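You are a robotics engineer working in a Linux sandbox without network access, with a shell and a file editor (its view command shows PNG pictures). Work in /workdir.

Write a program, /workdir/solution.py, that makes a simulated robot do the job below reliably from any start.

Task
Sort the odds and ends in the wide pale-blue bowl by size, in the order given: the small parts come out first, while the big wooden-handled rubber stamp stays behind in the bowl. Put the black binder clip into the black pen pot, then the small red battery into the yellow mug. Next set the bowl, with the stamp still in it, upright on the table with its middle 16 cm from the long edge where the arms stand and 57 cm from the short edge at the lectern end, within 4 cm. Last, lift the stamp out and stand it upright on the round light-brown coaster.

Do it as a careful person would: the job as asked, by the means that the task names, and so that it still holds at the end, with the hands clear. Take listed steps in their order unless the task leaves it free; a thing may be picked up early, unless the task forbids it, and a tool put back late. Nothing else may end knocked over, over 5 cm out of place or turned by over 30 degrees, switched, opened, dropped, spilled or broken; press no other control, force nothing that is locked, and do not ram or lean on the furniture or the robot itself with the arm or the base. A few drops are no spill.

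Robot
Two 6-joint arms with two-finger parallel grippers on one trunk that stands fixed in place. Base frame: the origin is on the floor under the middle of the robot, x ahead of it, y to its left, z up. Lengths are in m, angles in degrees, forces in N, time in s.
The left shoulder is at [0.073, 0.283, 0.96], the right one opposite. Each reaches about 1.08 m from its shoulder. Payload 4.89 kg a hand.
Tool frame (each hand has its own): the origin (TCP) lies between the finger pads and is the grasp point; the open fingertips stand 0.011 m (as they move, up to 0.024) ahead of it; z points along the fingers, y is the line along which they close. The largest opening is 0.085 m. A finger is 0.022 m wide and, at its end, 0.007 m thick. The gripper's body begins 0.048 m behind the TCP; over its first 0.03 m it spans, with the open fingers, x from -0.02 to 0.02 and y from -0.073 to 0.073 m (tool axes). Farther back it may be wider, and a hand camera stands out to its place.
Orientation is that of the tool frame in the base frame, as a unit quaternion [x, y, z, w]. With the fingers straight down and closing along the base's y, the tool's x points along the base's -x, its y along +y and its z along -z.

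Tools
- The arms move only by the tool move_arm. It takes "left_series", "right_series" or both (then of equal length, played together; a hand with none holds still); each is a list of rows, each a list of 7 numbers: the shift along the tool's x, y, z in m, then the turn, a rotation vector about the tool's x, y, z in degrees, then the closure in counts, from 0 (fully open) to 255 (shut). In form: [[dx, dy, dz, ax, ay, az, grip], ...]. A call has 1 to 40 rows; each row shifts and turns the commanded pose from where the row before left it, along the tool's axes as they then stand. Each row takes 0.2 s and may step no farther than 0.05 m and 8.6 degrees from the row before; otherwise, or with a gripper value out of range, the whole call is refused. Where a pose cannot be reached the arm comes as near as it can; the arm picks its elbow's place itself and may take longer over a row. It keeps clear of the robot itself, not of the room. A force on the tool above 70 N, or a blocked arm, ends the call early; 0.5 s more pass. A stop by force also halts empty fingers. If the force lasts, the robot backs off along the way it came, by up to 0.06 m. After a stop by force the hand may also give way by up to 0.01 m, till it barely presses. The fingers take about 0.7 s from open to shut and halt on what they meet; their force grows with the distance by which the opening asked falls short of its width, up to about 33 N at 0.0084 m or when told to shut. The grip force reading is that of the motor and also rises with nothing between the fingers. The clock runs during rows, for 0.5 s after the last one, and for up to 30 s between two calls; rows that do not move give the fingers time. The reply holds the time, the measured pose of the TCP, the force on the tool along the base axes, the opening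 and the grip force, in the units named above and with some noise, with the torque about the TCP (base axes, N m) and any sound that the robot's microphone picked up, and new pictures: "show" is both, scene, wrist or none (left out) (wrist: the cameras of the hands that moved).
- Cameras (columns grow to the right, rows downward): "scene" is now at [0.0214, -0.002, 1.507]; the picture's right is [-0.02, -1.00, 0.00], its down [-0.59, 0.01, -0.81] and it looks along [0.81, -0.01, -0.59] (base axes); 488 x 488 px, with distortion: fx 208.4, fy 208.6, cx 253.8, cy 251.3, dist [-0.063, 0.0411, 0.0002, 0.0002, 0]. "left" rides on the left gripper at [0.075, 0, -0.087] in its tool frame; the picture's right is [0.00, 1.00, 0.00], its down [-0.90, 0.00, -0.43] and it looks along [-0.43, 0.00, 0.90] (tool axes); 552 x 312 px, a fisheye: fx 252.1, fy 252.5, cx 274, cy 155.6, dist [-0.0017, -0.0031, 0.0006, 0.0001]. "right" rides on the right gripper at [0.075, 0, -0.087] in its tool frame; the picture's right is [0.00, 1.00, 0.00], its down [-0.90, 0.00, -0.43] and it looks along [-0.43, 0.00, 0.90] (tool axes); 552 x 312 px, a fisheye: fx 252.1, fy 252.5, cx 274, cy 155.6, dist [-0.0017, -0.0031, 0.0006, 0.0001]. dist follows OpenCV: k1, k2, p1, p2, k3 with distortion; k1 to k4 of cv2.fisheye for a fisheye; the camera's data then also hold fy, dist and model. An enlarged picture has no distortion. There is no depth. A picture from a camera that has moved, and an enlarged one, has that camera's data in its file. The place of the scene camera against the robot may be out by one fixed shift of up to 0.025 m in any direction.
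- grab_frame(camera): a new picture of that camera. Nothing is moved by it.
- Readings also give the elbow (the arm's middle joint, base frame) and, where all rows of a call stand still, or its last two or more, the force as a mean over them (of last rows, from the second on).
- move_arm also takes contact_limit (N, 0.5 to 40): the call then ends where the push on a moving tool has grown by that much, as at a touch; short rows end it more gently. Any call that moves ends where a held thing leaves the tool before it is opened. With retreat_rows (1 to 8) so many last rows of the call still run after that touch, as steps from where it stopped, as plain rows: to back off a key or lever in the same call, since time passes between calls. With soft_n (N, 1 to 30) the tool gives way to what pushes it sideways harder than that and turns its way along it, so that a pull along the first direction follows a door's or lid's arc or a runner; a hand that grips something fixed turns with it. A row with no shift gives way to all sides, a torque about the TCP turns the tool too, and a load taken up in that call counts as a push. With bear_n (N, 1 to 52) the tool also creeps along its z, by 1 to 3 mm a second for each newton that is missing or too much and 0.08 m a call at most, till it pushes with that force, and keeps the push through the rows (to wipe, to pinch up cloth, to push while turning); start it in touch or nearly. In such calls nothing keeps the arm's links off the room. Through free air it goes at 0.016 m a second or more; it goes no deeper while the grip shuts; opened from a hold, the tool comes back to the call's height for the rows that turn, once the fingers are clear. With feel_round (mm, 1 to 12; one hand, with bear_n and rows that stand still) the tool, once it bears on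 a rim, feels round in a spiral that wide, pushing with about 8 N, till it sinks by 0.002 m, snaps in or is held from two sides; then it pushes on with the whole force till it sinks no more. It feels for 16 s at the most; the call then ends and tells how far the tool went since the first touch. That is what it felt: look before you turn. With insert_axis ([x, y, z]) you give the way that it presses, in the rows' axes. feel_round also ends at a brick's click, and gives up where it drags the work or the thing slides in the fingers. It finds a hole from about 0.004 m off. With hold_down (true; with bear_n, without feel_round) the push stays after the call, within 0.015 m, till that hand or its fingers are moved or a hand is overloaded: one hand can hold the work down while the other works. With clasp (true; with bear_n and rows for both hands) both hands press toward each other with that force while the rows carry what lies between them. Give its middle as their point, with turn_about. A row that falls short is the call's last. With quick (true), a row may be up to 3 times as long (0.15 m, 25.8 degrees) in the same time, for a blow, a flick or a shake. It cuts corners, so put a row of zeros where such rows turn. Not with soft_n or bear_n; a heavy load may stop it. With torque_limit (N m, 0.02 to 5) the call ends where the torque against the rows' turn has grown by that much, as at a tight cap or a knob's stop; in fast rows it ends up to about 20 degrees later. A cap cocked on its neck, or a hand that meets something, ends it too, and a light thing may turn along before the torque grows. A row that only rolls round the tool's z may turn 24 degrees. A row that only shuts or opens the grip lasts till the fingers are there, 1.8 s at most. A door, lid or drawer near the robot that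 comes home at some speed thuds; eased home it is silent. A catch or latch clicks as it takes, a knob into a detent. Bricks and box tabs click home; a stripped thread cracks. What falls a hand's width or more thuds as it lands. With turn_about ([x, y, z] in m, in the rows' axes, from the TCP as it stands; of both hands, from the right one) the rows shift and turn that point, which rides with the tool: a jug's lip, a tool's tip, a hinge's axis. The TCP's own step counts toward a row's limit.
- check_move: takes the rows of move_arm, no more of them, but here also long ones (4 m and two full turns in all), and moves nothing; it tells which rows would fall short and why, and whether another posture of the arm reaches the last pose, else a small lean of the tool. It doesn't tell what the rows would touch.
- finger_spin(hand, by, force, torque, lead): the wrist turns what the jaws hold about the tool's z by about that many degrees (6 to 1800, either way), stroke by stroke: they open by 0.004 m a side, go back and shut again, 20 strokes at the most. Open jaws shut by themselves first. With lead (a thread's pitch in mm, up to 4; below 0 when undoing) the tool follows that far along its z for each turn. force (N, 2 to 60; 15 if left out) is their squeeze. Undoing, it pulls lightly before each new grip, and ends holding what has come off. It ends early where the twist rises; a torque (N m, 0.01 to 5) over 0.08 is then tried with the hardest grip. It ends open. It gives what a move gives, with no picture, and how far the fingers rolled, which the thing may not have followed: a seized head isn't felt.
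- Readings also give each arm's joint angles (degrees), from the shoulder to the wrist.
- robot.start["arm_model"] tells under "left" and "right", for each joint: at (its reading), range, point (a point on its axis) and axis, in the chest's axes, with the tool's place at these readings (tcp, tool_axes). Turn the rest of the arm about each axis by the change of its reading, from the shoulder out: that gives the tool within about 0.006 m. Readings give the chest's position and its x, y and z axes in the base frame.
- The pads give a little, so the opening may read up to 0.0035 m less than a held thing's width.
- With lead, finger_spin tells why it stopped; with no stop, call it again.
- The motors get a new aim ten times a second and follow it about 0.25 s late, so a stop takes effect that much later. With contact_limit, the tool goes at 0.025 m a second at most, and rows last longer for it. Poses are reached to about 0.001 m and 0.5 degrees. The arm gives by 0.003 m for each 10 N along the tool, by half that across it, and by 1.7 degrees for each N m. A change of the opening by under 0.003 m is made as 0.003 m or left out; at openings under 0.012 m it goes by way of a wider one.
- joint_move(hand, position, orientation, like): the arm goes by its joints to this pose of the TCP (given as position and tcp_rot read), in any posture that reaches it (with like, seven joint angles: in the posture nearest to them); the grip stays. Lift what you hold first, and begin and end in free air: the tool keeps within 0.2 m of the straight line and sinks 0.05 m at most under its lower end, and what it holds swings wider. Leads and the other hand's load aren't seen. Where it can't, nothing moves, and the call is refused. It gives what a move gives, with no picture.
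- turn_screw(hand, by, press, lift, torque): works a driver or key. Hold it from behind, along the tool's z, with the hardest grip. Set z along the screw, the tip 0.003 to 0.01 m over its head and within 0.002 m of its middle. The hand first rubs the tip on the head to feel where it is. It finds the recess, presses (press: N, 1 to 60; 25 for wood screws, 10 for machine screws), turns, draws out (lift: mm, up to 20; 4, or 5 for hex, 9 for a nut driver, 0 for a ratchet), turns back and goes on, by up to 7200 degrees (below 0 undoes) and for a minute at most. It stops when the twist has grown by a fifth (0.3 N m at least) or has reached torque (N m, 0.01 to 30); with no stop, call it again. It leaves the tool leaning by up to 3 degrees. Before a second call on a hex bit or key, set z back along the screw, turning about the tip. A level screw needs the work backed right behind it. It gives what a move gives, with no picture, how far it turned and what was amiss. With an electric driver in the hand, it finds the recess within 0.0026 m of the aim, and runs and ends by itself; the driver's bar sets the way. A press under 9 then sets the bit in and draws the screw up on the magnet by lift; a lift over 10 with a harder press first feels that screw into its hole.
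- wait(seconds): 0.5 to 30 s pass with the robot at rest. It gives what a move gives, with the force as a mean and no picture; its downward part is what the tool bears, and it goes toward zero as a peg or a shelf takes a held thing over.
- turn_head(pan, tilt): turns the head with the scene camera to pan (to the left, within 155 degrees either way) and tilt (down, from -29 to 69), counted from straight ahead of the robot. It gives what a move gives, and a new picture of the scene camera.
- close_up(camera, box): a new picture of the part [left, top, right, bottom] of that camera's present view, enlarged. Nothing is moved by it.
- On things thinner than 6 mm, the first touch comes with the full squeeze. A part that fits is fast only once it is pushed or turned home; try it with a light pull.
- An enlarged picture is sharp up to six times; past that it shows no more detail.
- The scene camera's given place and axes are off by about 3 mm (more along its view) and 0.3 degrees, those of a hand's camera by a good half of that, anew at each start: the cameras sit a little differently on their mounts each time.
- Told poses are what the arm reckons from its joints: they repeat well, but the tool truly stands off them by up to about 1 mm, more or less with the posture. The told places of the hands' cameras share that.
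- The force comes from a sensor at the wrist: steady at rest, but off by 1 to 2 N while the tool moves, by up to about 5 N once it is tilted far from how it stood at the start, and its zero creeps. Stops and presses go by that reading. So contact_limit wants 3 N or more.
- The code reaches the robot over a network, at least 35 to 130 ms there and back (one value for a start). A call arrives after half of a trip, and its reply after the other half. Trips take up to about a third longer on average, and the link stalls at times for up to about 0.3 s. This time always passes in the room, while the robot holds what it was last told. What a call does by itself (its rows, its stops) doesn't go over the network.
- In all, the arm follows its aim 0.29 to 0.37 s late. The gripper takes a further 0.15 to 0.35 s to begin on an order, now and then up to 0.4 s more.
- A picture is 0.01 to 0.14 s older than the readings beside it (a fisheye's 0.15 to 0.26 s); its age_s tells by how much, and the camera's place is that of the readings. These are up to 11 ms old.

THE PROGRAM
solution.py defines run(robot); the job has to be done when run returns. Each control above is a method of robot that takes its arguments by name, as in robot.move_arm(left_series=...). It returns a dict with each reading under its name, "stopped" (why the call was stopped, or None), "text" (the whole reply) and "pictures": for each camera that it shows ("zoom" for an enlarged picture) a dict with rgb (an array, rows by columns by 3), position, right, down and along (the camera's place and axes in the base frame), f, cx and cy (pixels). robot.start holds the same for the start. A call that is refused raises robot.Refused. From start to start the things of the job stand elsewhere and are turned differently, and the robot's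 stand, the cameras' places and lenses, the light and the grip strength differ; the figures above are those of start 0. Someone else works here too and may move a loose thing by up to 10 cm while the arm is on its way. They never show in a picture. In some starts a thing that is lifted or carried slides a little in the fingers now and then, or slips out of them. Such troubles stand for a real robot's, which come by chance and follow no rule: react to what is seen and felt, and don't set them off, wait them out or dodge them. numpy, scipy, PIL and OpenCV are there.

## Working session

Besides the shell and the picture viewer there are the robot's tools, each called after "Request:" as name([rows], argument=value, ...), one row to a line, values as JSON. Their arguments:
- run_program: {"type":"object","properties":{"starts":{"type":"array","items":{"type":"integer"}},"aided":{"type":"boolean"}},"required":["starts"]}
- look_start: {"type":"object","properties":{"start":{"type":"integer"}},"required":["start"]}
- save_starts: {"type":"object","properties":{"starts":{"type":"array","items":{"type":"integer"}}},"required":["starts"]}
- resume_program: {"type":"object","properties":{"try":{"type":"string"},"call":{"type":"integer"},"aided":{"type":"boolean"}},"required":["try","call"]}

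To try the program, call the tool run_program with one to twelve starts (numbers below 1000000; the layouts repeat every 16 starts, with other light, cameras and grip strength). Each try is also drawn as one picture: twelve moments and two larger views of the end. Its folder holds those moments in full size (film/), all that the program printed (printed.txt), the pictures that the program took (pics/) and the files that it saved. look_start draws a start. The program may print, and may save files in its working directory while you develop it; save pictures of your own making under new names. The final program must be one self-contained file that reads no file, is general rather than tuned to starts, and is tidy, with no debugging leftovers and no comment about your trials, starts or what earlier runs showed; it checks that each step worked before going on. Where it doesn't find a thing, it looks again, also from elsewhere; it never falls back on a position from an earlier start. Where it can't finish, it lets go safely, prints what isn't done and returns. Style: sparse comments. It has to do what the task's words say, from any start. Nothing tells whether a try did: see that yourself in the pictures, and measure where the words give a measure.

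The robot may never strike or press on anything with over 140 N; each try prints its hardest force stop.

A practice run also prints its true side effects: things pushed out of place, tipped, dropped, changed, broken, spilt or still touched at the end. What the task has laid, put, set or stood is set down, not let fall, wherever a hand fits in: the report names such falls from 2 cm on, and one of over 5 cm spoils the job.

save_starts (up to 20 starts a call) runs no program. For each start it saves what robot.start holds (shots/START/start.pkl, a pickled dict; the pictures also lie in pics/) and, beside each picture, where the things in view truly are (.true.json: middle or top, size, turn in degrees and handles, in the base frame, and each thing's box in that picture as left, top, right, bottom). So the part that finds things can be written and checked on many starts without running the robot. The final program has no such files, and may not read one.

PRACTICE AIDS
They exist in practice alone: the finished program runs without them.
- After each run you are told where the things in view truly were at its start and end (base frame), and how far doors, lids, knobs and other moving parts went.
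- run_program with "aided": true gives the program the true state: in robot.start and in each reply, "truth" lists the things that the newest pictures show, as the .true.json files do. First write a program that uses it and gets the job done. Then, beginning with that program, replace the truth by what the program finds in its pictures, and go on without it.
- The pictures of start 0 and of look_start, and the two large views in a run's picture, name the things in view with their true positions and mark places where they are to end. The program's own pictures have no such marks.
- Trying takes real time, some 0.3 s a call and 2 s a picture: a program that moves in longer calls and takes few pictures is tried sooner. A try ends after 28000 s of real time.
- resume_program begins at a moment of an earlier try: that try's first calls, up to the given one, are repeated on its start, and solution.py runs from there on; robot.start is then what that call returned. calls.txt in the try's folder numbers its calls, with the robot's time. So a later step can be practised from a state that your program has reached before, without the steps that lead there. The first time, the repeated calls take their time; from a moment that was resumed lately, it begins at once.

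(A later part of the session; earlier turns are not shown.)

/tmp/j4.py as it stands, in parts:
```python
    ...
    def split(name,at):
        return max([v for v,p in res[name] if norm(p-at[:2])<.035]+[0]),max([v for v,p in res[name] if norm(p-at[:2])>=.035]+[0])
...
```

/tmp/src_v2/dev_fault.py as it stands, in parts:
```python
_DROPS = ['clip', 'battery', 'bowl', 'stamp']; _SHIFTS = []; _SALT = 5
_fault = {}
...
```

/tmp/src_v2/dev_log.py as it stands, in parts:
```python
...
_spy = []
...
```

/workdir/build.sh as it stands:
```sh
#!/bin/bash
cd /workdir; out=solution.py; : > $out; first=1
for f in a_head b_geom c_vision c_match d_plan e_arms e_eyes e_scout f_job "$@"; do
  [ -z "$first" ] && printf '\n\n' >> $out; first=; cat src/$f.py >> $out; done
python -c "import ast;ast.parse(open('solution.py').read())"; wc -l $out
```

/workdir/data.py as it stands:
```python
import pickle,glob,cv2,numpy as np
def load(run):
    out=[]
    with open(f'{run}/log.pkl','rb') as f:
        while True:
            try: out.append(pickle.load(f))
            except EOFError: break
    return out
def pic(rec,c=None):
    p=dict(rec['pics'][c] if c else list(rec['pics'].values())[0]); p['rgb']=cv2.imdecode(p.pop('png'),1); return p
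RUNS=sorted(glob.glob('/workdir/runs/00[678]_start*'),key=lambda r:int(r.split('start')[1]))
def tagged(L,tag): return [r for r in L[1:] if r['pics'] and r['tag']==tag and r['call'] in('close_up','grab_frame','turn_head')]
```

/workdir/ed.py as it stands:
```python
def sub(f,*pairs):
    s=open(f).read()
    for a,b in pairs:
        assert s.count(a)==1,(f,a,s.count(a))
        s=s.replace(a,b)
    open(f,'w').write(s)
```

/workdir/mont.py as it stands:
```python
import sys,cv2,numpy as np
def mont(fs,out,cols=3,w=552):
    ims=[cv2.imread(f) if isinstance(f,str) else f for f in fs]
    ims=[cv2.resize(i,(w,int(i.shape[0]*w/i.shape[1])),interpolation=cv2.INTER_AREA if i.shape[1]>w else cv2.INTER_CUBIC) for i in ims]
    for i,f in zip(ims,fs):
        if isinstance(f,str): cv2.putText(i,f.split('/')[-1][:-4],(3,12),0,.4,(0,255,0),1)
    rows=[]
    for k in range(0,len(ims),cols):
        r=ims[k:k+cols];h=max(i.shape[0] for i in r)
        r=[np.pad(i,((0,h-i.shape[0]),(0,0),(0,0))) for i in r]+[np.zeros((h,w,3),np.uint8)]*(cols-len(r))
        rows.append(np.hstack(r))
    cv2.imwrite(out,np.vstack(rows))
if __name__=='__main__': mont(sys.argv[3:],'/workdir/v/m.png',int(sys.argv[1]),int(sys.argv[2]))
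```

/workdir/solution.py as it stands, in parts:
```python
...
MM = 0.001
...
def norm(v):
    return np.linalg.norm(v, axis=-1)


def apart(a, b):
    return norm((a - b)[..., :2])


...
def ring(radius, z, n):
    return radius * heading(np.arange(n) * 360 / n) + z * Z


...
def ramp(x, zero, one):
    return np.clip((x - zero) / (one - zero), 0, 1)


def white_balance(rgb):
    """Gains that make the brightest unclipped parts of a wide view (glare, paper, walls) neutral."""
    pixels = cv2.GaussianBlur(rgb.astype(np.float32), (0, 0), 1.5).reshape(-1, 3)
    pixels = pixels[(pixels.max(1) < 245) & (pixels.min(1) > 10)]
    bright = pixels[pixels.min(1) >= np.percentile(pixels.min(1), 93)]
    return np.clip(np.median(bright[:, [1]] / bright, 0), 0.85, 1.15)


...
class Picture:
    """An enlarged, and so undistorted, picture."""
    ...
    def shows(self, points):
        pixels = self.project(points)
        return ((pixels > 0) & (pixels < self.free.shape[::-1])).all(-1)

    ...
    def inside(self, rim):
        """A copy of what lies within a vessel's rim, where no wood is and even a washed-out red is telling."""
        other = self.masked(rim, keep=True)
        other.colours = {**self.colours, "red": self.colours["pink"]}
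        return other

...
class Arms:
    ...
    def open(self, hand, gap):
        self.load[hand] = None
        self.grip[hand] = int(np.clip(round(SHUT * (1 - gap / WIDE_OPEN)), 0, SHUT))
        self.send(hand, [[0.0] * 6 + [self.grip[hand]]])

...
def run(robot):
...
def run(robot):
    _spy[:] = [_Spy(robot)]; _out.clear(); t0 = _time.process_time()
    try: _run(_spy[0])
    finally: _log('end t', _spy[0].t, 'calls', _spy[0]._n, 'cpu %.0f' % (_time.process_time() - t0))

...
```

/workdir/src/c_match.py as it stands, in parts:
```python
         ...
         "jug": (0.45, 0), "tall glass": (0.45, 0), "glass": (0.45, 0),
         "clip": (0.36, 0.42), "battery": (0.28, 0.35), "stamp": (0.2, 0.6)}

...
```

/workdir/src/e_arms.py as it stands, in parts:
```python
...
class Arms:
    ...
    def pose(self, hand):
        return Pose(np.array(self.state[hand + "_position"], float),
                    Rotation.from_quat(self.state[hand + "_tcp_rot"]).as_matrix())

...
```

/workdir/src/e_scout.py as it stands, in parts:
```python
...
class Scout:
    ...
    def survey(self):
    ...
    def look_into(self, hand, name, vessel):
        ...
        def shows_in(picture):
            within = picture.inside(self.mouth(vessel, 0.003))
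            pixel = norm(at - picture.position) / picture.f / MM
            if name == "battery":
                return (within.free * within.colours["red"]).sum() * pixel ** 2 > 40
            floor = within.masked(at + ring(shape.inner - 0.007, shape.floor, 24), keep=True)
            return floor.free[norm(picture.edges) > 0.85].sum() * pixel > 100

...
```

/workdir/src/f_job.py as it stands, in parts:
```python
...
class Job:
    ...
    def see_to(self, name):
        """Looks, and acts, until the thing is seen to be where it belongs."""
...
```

Request:
resume_program(try="034_start142", call=48, aided=true)

```text
start 142: the program ran to its end; ended at 217 s after 44 calls; force stops 0; side effects: none; picture: runs/042_start142/film.png
truly, at the start (base frame, m): binder clip middle [0.85, 0.038, 0.762], turned -1.0 degrees; pen pot middle [0.822, 0.39, 0.799], turned 33.0 degrees; rechargeable cell middle [0.841, -0.016, 0.761], turned 0.0 degrees; mug middle [0.756, -0.377, 0.797], turned 97.0 degrees; rinsing bowl middle [0.85, 0.0, 0.783], turned 0.0 degrees; meeting table top [0.94, -0.243, 0.75], turned 0.0 degrees; rubber stamp middle [0.881, -0.005, 0.792], turned 0.0 degrees; coaster middle [0.982, 0.171, 0.753], turned -40.0 degrees; water glass middle [0.71, 0.43, 0.81], turned 0.0 degrees
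truly, at the end (base frame, m): binder clip middle [0.817, 0.392, 0.762], turned 33.0 degrees; pen pot middle [0.82, 0.388, 0.799], turned 33.0 degrees; rechargeable cell middle [0.752, -0.4, 0.782], turned 31.0 degrees; mug middle [0.756, -0.377, 0.797], turned 97.0 degrees; rinsing bowl middle [0.849, -0.003, 0.783], turned 1.0 degrees; meeting table top [0.94, -0.243, 0.75], turned 0.0 degrees; rubber stamp middle [0.88, -0.007, 0.792], turned 1.0 degrees; coaster middle [0.982, 0.171, 0.753], turned -40.0 degrees; water glass middle [0.71, 0.43, 0.81], turned 0.0 degrees
truly, parts that move: speech length dial turns from 0 (shut) to 180 (open) degrees: 0 at the start, 0 to 0 on the way, 0 at the end; start and stop key slides from 0 (shut) to 2 (open) mm: -0 at the start, -0 to -0 on the way, -0 at the end; phone stopwatch key slides from 0 (shut) to 1 (open) mm: -0 at the start, -0 to -0 on the way, -0 at the end; orange microphone switch slides from 0 (shut) to 10 (open) mm: -0 at the start, -0 to -0 on the way, -0 at the end; reset key slides from 0 (shut) to 2 (open) mm: -0 at the start, -0 to -0 on the way, -0 at the end; timer power switch slides from 0 (shut) to 12 (open) mm: 0 at the start, 0 to 0 on the way, 0 at the end
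Not done: the bowl is not in its place; the stamp does not stand on the coaster.
```

```bash
cd /workdir && cut -c1-170 runs/042_start142/out.txt | sed -n 22,90p; cat > /tmp/v42.py <<'EOF'
import data,cv2,glob,os
for f in glob.glob('/tmp/k_*.png'): os.remove(f)
L=data.load('runs/042_start142')
for r in L:
    if r['call']=='close_up' and r['n']>21: cv2.imwrite('/tmp/k_%03d.png'%r['n'],data.pic(r)['rgb'][...,::-1])
EOF
PYTHONPATH=.:$PYTHONPATH python /tmp/v42.py; python mont.py 3 450 /tmp/k_*.png
```

```text
       14 tall glass ok  0.59 0.00 [0.92, -0.242, 0.75]  err [-10.2, 8.4]
       14 glass ok  0.61 0.00 [0.696, 0.432, 0.75]  err [-13.6, 1.7]
       14 glass NO  0.32 0.00 [1.074, -0.018, 0.75]  err [363.7, -448.5]
       14 glass NO  0.37 0.00 [0.782, -0.362, 0.75]  err [71.9, -792.4]
144.5 #14 look_ahead battery
144.5 #14 find_round right mug
       17 mug ok  0.58 0.98 [0.759, -0.395, 0.75]  err [1.1, 0.4]
152.0 #17 look_into_bowl right
152.0 #17 find_round right bowl
       19 bowl ok  0.55 1.00 [0.849, -0.003, 0.75]  err [0.5, -0.4]
       21 bowl ok  0.55 1.00 [0.849, -0.003, 0.752]  err [0.4, -0.3]
       21 bowl ok  0.54 0.98 [0.851, -0.003, 0.753]  err [2.1, -0.2]
    calibrated right [1.3, -0.9, 2.3]
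       21 bowl ok  0.50 0.97 [0.851, -0.003, 0.75]  err [1.9, -0.5]
       21 stamp ok  0.50 0.91 [0.882, -0.008, 0.754] tilt 0 err [1.8, -1.1, 0.5]
       21 battery ok  0.41 0.73 [0.833, -0.056, 0.78] tilt 90 err [-0.1, -0.7, 1.2]
       21 battery ok  0.60 0.74 [0.834, -0.056, 0.777] tilt 89 err [1.3, -1.4, -2.0]
    -> choose battery mug right score 4.3/-0.1 at [0.833, -0.061, 0.806] z [0.09, 0.26, -0.96] w 0.014 cpu 3.1
162.8 #21 take battery
173.7 #23 unmoved right
       24 battery ok  0.60 0.75 [0.834, -0.054, 0.777] tilt 89 err [1.3, 1.2, -2.0]
    shut 0.0139
   ~ truth battery [0.834, -0.055, 0.779] -> [0.827, -0.076, 0.854] 60.0 180 call 27
182.7 #27 deliver battery
   ~ truth battery [0.827, -0.076, 0.854] -> [0.758, -0.397, 0.898] 30.0 164 call 28
187.7 #28 unmoved right
187.7 #29 insert 
   ~ truth battery [0.758, -0.397, 0.898] -> [0.758, -0.396, 0.801] 30.0 164 call 30
   ~ truth battery [0.758, -0.396, 0.801] -> [0.753, -0.4, 0.782] 31.0 179 call 31
194.3 #31 back_off 
198.8 #33 look_into right battery mug
198.8 #33 find_round right mug
       35 mug ok  0.48 0.97 [0.759, -0.396, 0.75]  err [0.7, -1.1]
       39 battery NO  0.68 0.00 [0.922, -0.458, 0.757] tilt 0 err [170.4, -57.8, -24.8]
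       39 battery NO  0.50 0.00 [0.785, -0.355, 0.757] tilt 0 err [33.2, 44.7, -24.8]
       39 battery NO  0.40 0.00 [0.717, -0.375, 0.757] tilt 0 err [-35.3, 24.9, -24.8]
206.8 #39 look_into right battery mug
206.8 #39 find_round right mug
       41 mug ok  0.41 0.98 [0.758, -0.397, 0.75]  err [-0.2, -1.3]
end t 216.5 calls 44 cpu 11
```

View /workdir/v/m.png

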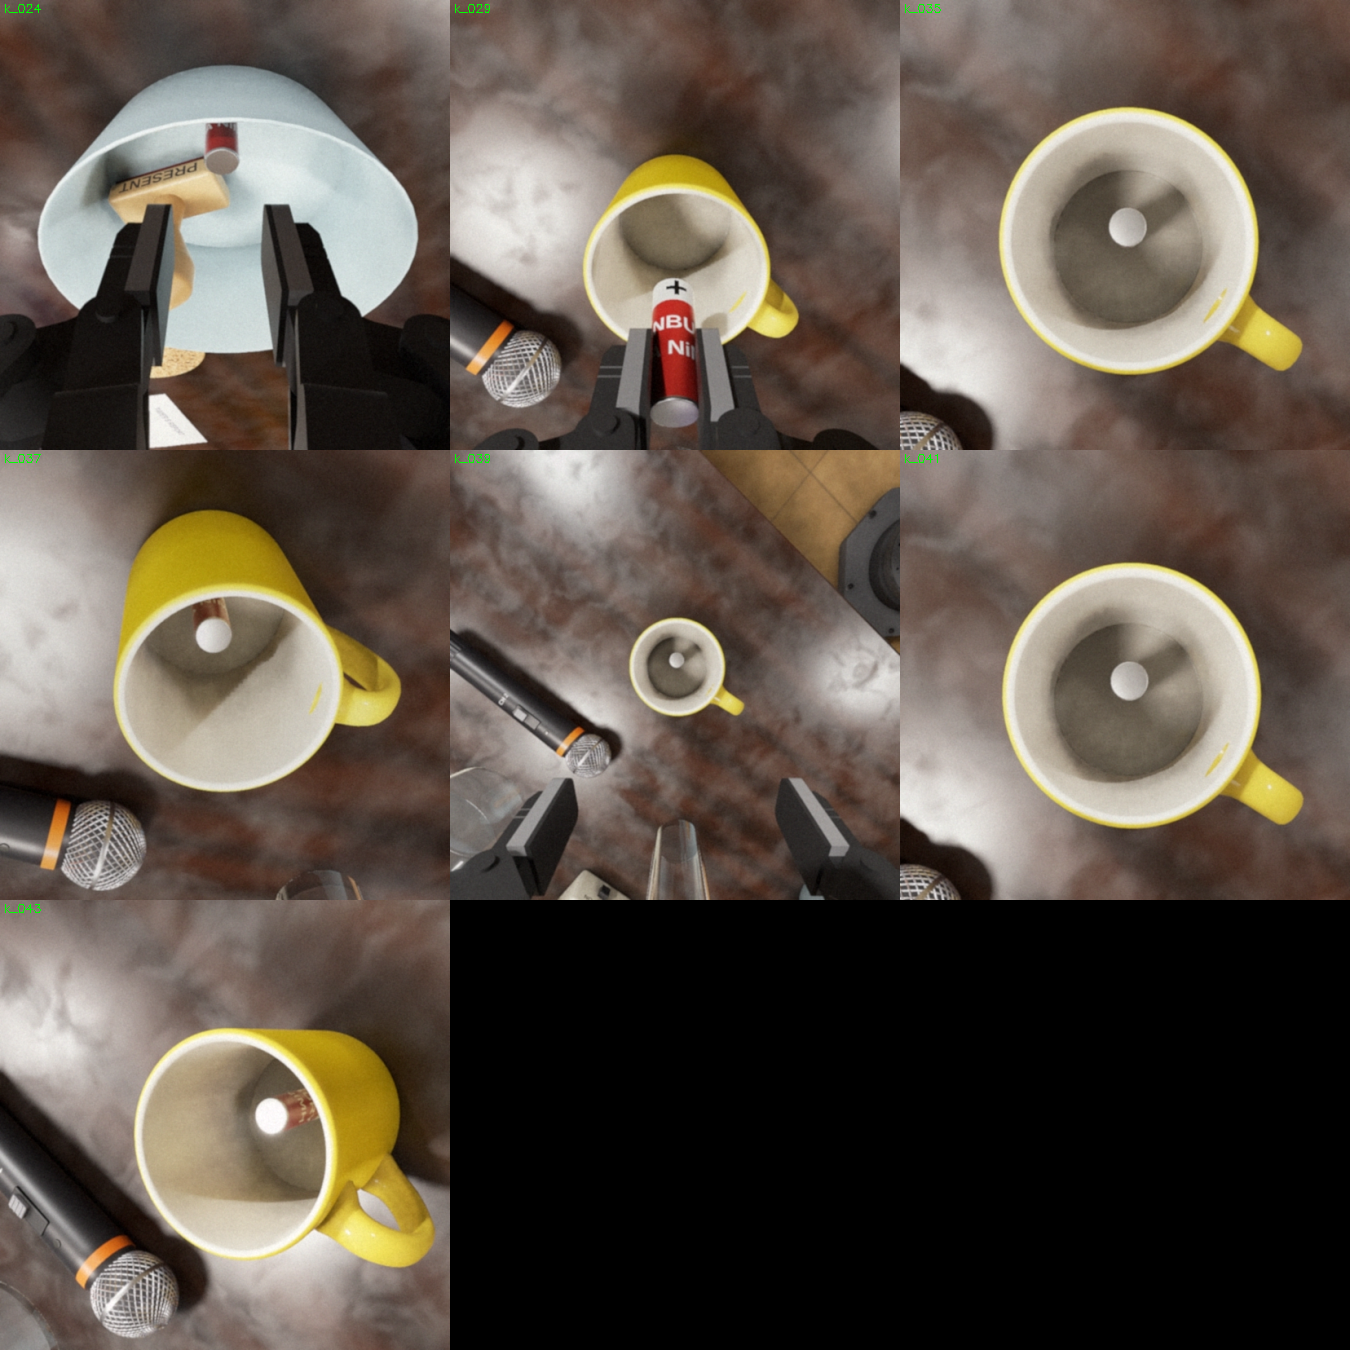

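```bash
cd /workdir && ./build.sh && cat > /tmp/m1.py <<'EOF'
import data,numpy as np,cv2,glob
from multiprocessing import Pool
from solution import *
def job(run):
    L=data.load(run); L0=data.load('runs/040_start142') if run[5:8] in('041','042') else L
    G={c:white_balance(data.pic(L0[0],c)['rgb']) for c in L0[0]['pics']}; out=[]
    for r,nx in zip(L,L[1:]):
        if r['call']=='close_up' and r['tag'].endswith('mug') and r['tag'].startswith(('find_round','look_into')) and 'mug' in nx['things']:
            at=nx['things']['mug'][0]; p=Picture(data.pic(r),G[r['kw']['camera']])
            if not p.shows(at+ring(.04,.095,12)).all() or norm(p.position-at)>.36: continue
            w=p.inside(at+ring(.0315,.095,24)); px=norm(at-p.position)/p.f/MM
            R,g,b=np.moveaxis(cv2.GaussianBlur(p.rgb,(0,0),1.2)+4,-1,0); red=np.log(R/g)
            t=r['truth'].get('battery'); there=t is not None and apart(np.array(t['centre']),at)<.035
            out.append((run[5:],r['n'],bool(there),r['tag'].split()[0],*[round(float((w.free*m).sum()*px**2)) for m in (p.colours['pink'],ramp(red,.2,.3),ramp(red,.25,.4),ramp(red-.5*np.log(g/b),.12,.22))]))
    return out
runs=[r for r in sorted(glob.glob('runs/0[34][0-9]_start*')+glob.glob('runs/02[2-5]_start*')) if glob.glob(r+'/log.pkl') and '030_' not in r and 'truth' in open(r+'/out.txt').read()]
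with Pool(2) as pool: R=[x for o in pool.map(job,runs,1) for x in o]
for there in (True,False):
    A=np.array([r[4:] for r in R if r[2]==there]); print(there,len(A),np.percentile(A,[0,3,10,50,90,97,100],axis=0).round().T.tolist())
for r in R:
    if r[0][:3] in('041','042') or (r[2] and r[4]<100) or (not r[2] and max(r[4:])>8): print(r)
EOF
PYTHONPATH=.:$PYTHONPATH timeout 570 python /tmp/m1.py
```

```text
1752 solution.py
True 67 [[0.0, 35.0, 591.0, 642.0, 680.0, 698.0, 737.0], [0.0, 64.0, 509.0, 560.0, 608.0, 648.0, 694.0], [0.0, 51.0, 456.0, 508.0, 580.0, 616.0, 619.0], [0.0, 54.0, 553.0, 604.0, 644.0, 674.0, 710.0]]
False 80 [[0.0, 0.0, 0.0, 0.0, 0.0, 2.0, 2475.0], [0.0, 0.0, 0.0, 0.0, 0.0, 0.0, 770.0], [0.0, 0.0, 0.0, 0.0, 0.0, 0.0, 201.0], [0.0, 0.0, 0.0, 0.0, 0.0, 0.0, 1495.0]]
('031_start49', 123, False, 'find_round', 2475, 770, 201, 1495)
('031_start49', 130, False, 'find_round', 2471, 245, 18, 865)
('041_start142', 16, False, 'find_round', 0, 0, 0, 0)
('041_start142', 29, False, 'find_round', 0, 0, 0, 0)
('041_start142', 31, False, 'look_into', 0, 0, 0, 0)
('042_start142', 17, False, 'find_round', 0, 0, 0, 0)
('042_start142', 35, True, 'find_round', 0, 0, 0, 0)
('042_start142', 37, True, 'look_into', 36, 65, 52, 55)
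('042_start142', 41, True, 'find_round', 0, 0, 0, 0)
('042_start142', 43, True, 'look_into', 88, 127, 89, 113)
```

```bash
cd /workdir && PYTHONPATH=. python - <<'EOF'
import ed
ed.sub('src/e_scout.py',('.sum() * pixel ** 2 > 40','.sum() * pixel ** 2 > 15'))
open('src/dev_blind.py','w').write('''_blind = {}
_credible2 = credible
def credible(name, fit, share=1.0):
    ok = _credible2(name, fit, share)
    if name == 'battery' and ok and apart(fit.pose.p, _spy[0].job.things['bowl'].p) < .09: return False
    return ok
def _work(self):
    self.scout.survey(); self.scout.unseen.discard('clip'); self.finished.add('clip')
    self.see_to('battery')
Job.work = _work
''')
EOF
./build.sh dev_log dev_blind
```

```text
1860 solution.py
```

Request:
run_program(starts=[142,243,267], aided=true)

```text
start 142: the program ran to its end; ended at 397 s after 147 calls; force stops 0; side effects: none; picture: runs/043_start142/film.png
truly, at the start (base frame, m): binder clip middle [0.85, 0.038, 0.762], turned -1.0 degrees; pen pot middle [0.822, 0.39, 0.799], turned 33.0 degrees; rechargeable cell middle [0.841, -0.016, 0.761], turned 0.0 degrees; mug middle [0.756, -0.377, 0.797], turned 97.0 degrees; rinsing bowl middle [0.85, 0.0, 0.783], turned 0.0 degrees; meeting table top [0.94, -0.243, 0.75], turned 0.0 degrees; rubber stamp middle [0.881, -0.005, 0.792], turned 0.0 degrees; coaster middle [0.982, 0.171, 0.753], turned -40.0 degrees; water glass middle [0.71, 0.43, 0.81], turned 0.0 degrees
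truly, at the end (base frame, m): binder clip middle [0.85, 0.038, 0.762], turned -1.0 degrees; pen pot middle [0.822, 0.39, 0.799], turned 33.0 degrees; rechargeable cell middle [0.841, -0.016, 0.761], turned 0.0 degrees; mug middle [0.756, -0.377, 0.797], turned 97.0 degrees; rinsing bowl middle [0.85, 0.0, 0.783], turned 0.0 degrees; meeting table top [0.94, -0.243, 0.75], turned 0.0 degrees; rubber stamp middle [0.881, -0.005, 0.792], turned 0.0 degrees; coaster middle [0.982, 0.171, 0.753], turned -40.0 degrees; water glass middle [0.71, 0.43, 0.81], turned 0.0 degrees
truly, parts that move: phone stopwatch key slides from 0 (shut) to 1 (open) mm: -0 at the start, -0 to -0 on the way, -0 at the end; orange microphone switch slides from 0 (shut) to 10 (open) mm: -0 at the start, -0 to -0 on the way, -0 at the end; reset key slides from 0 (shut) to 2 (open) mm: -0 at the start, -0 to -0 on the way, -0 at the end; start and stop key slides from 0 (shut) to 2 (open) mm: -0 at the start, -0 to -0 on the way, -0 at the end; speech length dial turns from 0 (shut) to 180 (open) degrees: 0 at the start, 0 to 0 on the way, 0 at the end; timer power switch slides from 0 (shut) to 12 (open) mm: 0 at the start, 0 to 0 on the way, 0 at the end; bell plunger slides from 0 (shut) to 6 (open) mm: -0 at the start, -0 to -0 on the way, -0 at the end
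Stopped: the battery is not to be seen.
Not done: the battery is not in the mug; the bowl is not in its place; the stamp does not stand on the coaster.

start 243: the program ran to its end; ended at 338 s after 131 calls; force stops 0; side effects: none; picture: runs/043_start243/film.png
truly, at the start (base frame, m): binder clip middle [0.75, 0.138, 0.762], turned -1.0 degrees; pen pot middle [0.837, 0.418, 0.799], turned 93.0 degrees; rechargeable cell middle [0.741, 0.084, 0.761], turned 0.0 degrees; mug middle [0.669, -0.093, 0.797], turned -98.0 degrees; rinsing bowl middle [0.75, 0.1, 0.783], turned 0.0 degrees; meeting table top [0.84, -0.143, 0.75], turned 0.0 degrees; rubber stamp middle [0.781, 0.095, 0.792], turned 0.0 degrees; coaster middle [0.931, 0.188, 0.753], turned -173.0 degrees; water glass middle [0.61, 0.53, 0.81], turned 0.0 degrees; sugar sachet middle [0.765, 0.625, 0.752], turned -35.0 degrees; agenda middle [0.61, 0.682, 0.75], its own corners [[0.512, 0.599, 0.751], [0.721, 0.617, 0.75], [0.708, 0.765, 0.75], [0.499, 0.747, 0.75]], 100% lying open; marker cap middle [0.654, 0.783, 0.76], turned -79.0 degrees
truly, at the end (base frame, m): binder clip middle [0.75, 0.138, 0.762], turned -1.0 degrees; pen pot middle [0.837, 0.418, 0.799], turned 93.0 degrees; rechargeable cell middle [0.741, 0.084, 0.761], turned 0.0 degrees; mug middle [0.669, -0.093, 0.797], turned -98.0 degrees; rinsing bowl middle [0.75, 0.1, 0.783], turned 0.0 degrees; meeting table top [0.84, -0.143, 0.75], turned 0.0 degrees; rubber stamp middle [0.781, 0.095, 0.792], turned 0.0 degrees; coaster middle [0.931, 0.188, 0.753], turned -173.0 degrees; water glass middle [0.61, 0.53, 0.81], turned 0.0 degrees; bell plunger middle [0.6, -0.75, 0.809], slid to -0.0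 (shut 0.0, open 0.006); agenda middle [0.61, 0.682, 0.75], its own corners [[0.512, 0.599, 0.751], [0.721, 0.617, 0.75], [0.708, 0.765, 0.75], [0.499, 0.747, 0.75]], 100% lying open
truly, parts that move: bell plunger slides from 0 (shut) to 6 (open) mm: -0 at the start, -0 to -0 on the way, -0 at the end; phone stopwatch key slides from 0 (shut) to 1 (open) mm: -0 at the start, -0 to -0 on the way, -0 at the end; timer power switch slides from 0 (shut) to 12 (open) mm: 0 at the start, 0 to 0 on the way, 0 at the end; orange microphone switch slides from 0 (shut) to 10 (open) mm: -0 at the start, -0 to -0 on the way, -0 at the end; start and stop key slides from 0 (shut) to 2 (open) mm: -0 at the start, -0 to -0 on the way, -0 at the end; reset key slides from 0 (shut) to 2 (open) mm: -0 at the start, -0 to -0 on the way, -0 at the end; speech length dial turns from 0 (shut) to 180 (open) degrees: 0 at the start, 0 to 0 on the way, 0 at the end
Stopped: the battery is not to be seen.
Not done: the battery is not in the mug; the bowl is not in its place; the stamp does not stand on the coaster.

start 267: the program ran to its end; ended at 419 s after 161 calls; force stops 0; side effects: none; picture: runs/043_start267/film.png
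truly, at the start (base frame, m): binder clip middle [0.8, 0.088, 0.762], turned -1.0 degrees; pen pot middle [0.864, 0.421, 0.799], turned -22.0 degrees; rechargeable cell middle [0.791, 0.034, 0.761], turned 0.0 degrees; mug middle [0.672, -0.12, 0.797], turned -11.0 degrees; rinsing bowl middle [0.8, 0.05, 0.783], turned 0.0 degrees; meeting table top [0.89, -0.192, 0.75], turned 0.0 degrees; rubber stamp middle [0.831, 0.045, 0.792], turned 0.0 degrees; coaster middle [0.987, 0.114, 0.753], turned 163.0 degrees; water glass middle [0.66, 0.48, 0.81], turned 0.0 degrees
truly, at the end (base frame, m): binder clip middle [0.8, 0.088, 0.762], turned -1.0 degrees; pen pot middle [0.864, 0.421, 0.799], turned -22.0 degrees; rechargeable cell middle [0.791, 0.034, 0.761], turned 0.0 degrees; mug middle [0.672, -0.12, 0.797], turned -11.0 degrees; rinsing bowl middle [0.8, 0.05, 0.783], turned 0.0 degrees; meeting table top [0.89, -0.192, 0.75], turned 0.0 degrees; rubber stamp middle [0.831, 0.045, 0.792], turned 0.0 degrees; coaster middle [0.987, 0.114, 0.753], turned 163.0 degrees; water glass middle [0.66, 0.48, 0.81], turned 0.0 degrees; agenda middle [0.66, 0.632, 0.75], its own corners [[0.562, 0.549, 0.751], [0.771, 0.567, 0.75], [0.758, 0.715, 0.75], [0.549, 0.697, 0.75]], 100% lying open
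truly, parts that move: phone stopwatch key slides from 0 (shut) to 1 (open) mm: -0 at the start, -0 to -0 on the way, -0 at the end; timer power switch slides from 0 (shut) to 12 (open) mm: 0 at the start, 0 to 0 on the way, 0 at the end; speech length dial turns from 0 (shut) to 180 (open) degrees: 0 at the start, 0 to 0 on the way, 0 at the end; start and stop key slides from 0 (shut) to 2 (open) mm: -0 at the start, -0 to -0 on the way, -0 at the end; reset key slides from 0 (shut) to 2 (open) mm: -0 at the start, -0 to -0 on the way, -0 at the end; orange microphone switch slides from 0 (shut) to 10 (open) mm: -0 at the start, -0 to -0 on the way, -0 at the end; bell plunger slides from 0 (shut) to 6 (open) mm: -0 at the start, -0 to -0 on the way, -0 at the end
Stopped: the battery is not to be seen.
Not done: the battery is not in the mug; the bowl is not in its place; the stamp does not stand on the coaster.
```

```bash
cd /workdir && for s in 142 243 267; do echo == $s; grep -E "~|jug|look_at|battery ok" runs/043_start$s/out.txt | grep -v "truth battery" | cut -c1-150; done
```

```text
== 142
       12 jug NO  0.22 0.00 [0.943, 0.713, 0.75]  
       12 jug NO  0.25 0.00 [0.931, -0.277, 0.75]  
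       12 jug ok  0.59 0.00 [1.056, -0.47, 0.75]  
       18 battery ok  0.46 0.98 [0.842, -0.016, 0.761] tilt 0 err [1.5, 0.3, 0.2]
       33 battery ok  0.55 0.98 [0.843, -0.015, 0.761] tilt 0 err [2.1, 0.6, 0.2]
       40 battery ok  0.51 0.98 [0.843, -0.016, 0.761] tilt 0 err [1.9, -0.1, 0.2]
       40 battery ok  0.66 0.98 [0.843, -0.016, 0.758] tilt 6 err [1.9, 0.2, -2.8]
       85 battery ok  0.29 0.95 [1.189, -0.266, 0.757] tilt 0 err [347.8, -250.1, -3.8]
229.2 #85 look_at right battery
       89 battery ok  0.21 0.86 [1.216, -0.254, 0.757] tilt 0 err [375.2, -237.7, -3.8]
238.8 #89 look_at right battery
       93 battery ok  0.23 0.72 [1.214, -0.271, 0.757] tilt 0 err [372.9, -254.7, -3.8]
       97 battery ok  0.33 0.29 [1.047, 0.563, 0.757] tilt 0 err [206.3, 578.7, -3.8]
266.2 #97 look_at left battery
       111 battery ok  0.38 0.26 [0.98, 0.624, 0.757] tilt 0 err [139.5, 640.1, -3.8]
301.7 #111 look_at left battery
       138 battery ok  0.47 0.99 [0.843, -0.016, 0.761] tilt 0 err [2.2, 0.1, 0.2]
       145 battery ok  0.62 0.99 [0.843, -0.015, 0.761] tilt 0 err [2.0, 0.8, 0.2]
== 243
       13 jug NO  0.26 0.00 [1.137, 0.65, 0.75]  
       13 jug NO  0.24 0.00 [0.732, -0.149, 0.75]  
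       13 jug ok  0.62 0.00 [0.949, -0.364, 0.75]  
       20 battery ok  0.50 0.93 [0.742, 0.084, 0.761] tilt 0 err [0.6, 0.2, 0.2]
       20 battery ok  0.61 0.95 [0.741, 0.085, 0.759] tilt 3 err [0.2, 0.7, -2.2]
       30 battery ok  0.57 0.93 [0.742, 0.084, 0.761] tilt 0 err [0.9, 0.5, 0.2]
       36 battery ok  0.47 0.97 [0.741, 0.084, 0.761] tilt 0 err [-0.2, -0.2, 0.2]
       67 battery ok  0.27 0.97 [1.062, -0.152, 0.776] tilt 90 err [320.6, -235.5, 15.2]
165.6 #67 look_at right battery
       75 battery ok  0.27 0.72 [0.887, 0.721, 0.757] tilt 0 err [146.5, 636.5, -3.8]
187.5 #75 look_at left battery
       79 battery ok  0.27 0.28 [0.922, 0.677, 0.757] tilt 0 err [180.9, 593.0, -3.8]
194.3 #79 look_at left battery
       94 battery ok  0.28 0.32 [0.975, 0.704, 0.776] tilt 90 err [234.3, 619.8, 15.2]
233.7 #94 look_at left battery
       98 battery ok  0.37 0.28 [0.988, 0.753, 0.771] tilt 160 err [246.7, 668.9, 9.6]
       124 battery ok  0.52 0.97 [0.742, 0.084, 0.761] tilt 0 err [0.6, 0.3, 0.2]
       130 battery ok  0.52 0.98 [0.742, 0.084, 0.761] tilt 0 err [0.5, -0.1, 0.2]
== 267
       12 jug NO  0.36 0.00 [1.187, 0.629, 0.75]  
       12 jug NO  0.19 0.00 [1.058, 0.331, 0.75]  
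       12 jug ok  0.60 0.00 [0.999, -0.436, 0.75]  
       18 battery ok  0.48 0.95 [0.792, 0.035, 0.761] tilt 0 err [0.5, 1.3, 0.2]
       32 battery ok  0.54 0.94 [0.792, 0.035, 0.761] tilt 0 err [1.0, 1.3, 0.2]
       38 battery ok  0.49 0.96 [0.79, 0.036, 0.761] tilt 0 err [-0.8, 2.0, 0.2]
       61 battery ok  0.26 0.99 [1.132, -0.235, 0.757] tilt 0 err [341.5, -269.1, -3.8]
153.5 #61 look_at right battery
       85 battery ok  0.29 0.96 [1.133, -0.212, 0.757] tilt 0 err [341.5, -246.2, -3.8]
222.3 #85 look_at right battery
       89 battery ok  0.27 0.92 [1.131, -0.204, 0.777] tilt 42 err [340.2, -238.1, 15.9]
       93 battery ok  0.21 0.83 [0.93, 0.671, 0.757] tilt 0 err [139.1, 637.0, -3.8]
240.4 #93 look_at left battery
       98 battery ok  0.23 0.47 [0.944, 0.667, 0.776] tilt 90 err [153.5, 633.5, 15.2]
       98 battery ok  0.29 0.37 [0.994, 0.614, 0.757] tilt 0 err [202.9, 579.8, -3.8]
249.2 #98 look_at left battery
       102 battery ok  0.40 0.29 [0.931, 0.626, 0.757] tilt 0 err [140.0, 591.5, -3.8]
264.8 #102 look_at left battery
       120 battery ok  0.30 0.55 [0.931, 0.617, 0.776] tilt 90 err [139.7, 582.7, 15.2]
311.3 #120 look_at left battery
       124 battery ok  0.30 0.35 [1.024, 0.652, 0.757] tilt 0 err [232.6, 618.4, -3.8]
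320.2 #124 look_at left battery
       154 battery ok  0.49 0.96 [0.792, 0.035, 0.761] tilt 0 err [0.7, 1.1, 0.2]
       160 battery ok  0.54 0.95 [0.79, 0.037, 0.761] tilt 0 err [-0.9, 2.6, 0.2]
```

```bash
cd /workdir && PYTHONPATH=. python - <<'EOF'
import ed
ed.sub('src/c_match.py',('"battery": (0.28, 0.35)','"battery": (0.3, 0.45)'))
EOF
sed -i "s/_SALT = 5/_SALT = 11/" src/dev_fault.py; ./build.sh dev_log dev_fault
```

```text
1879 solution.py
```

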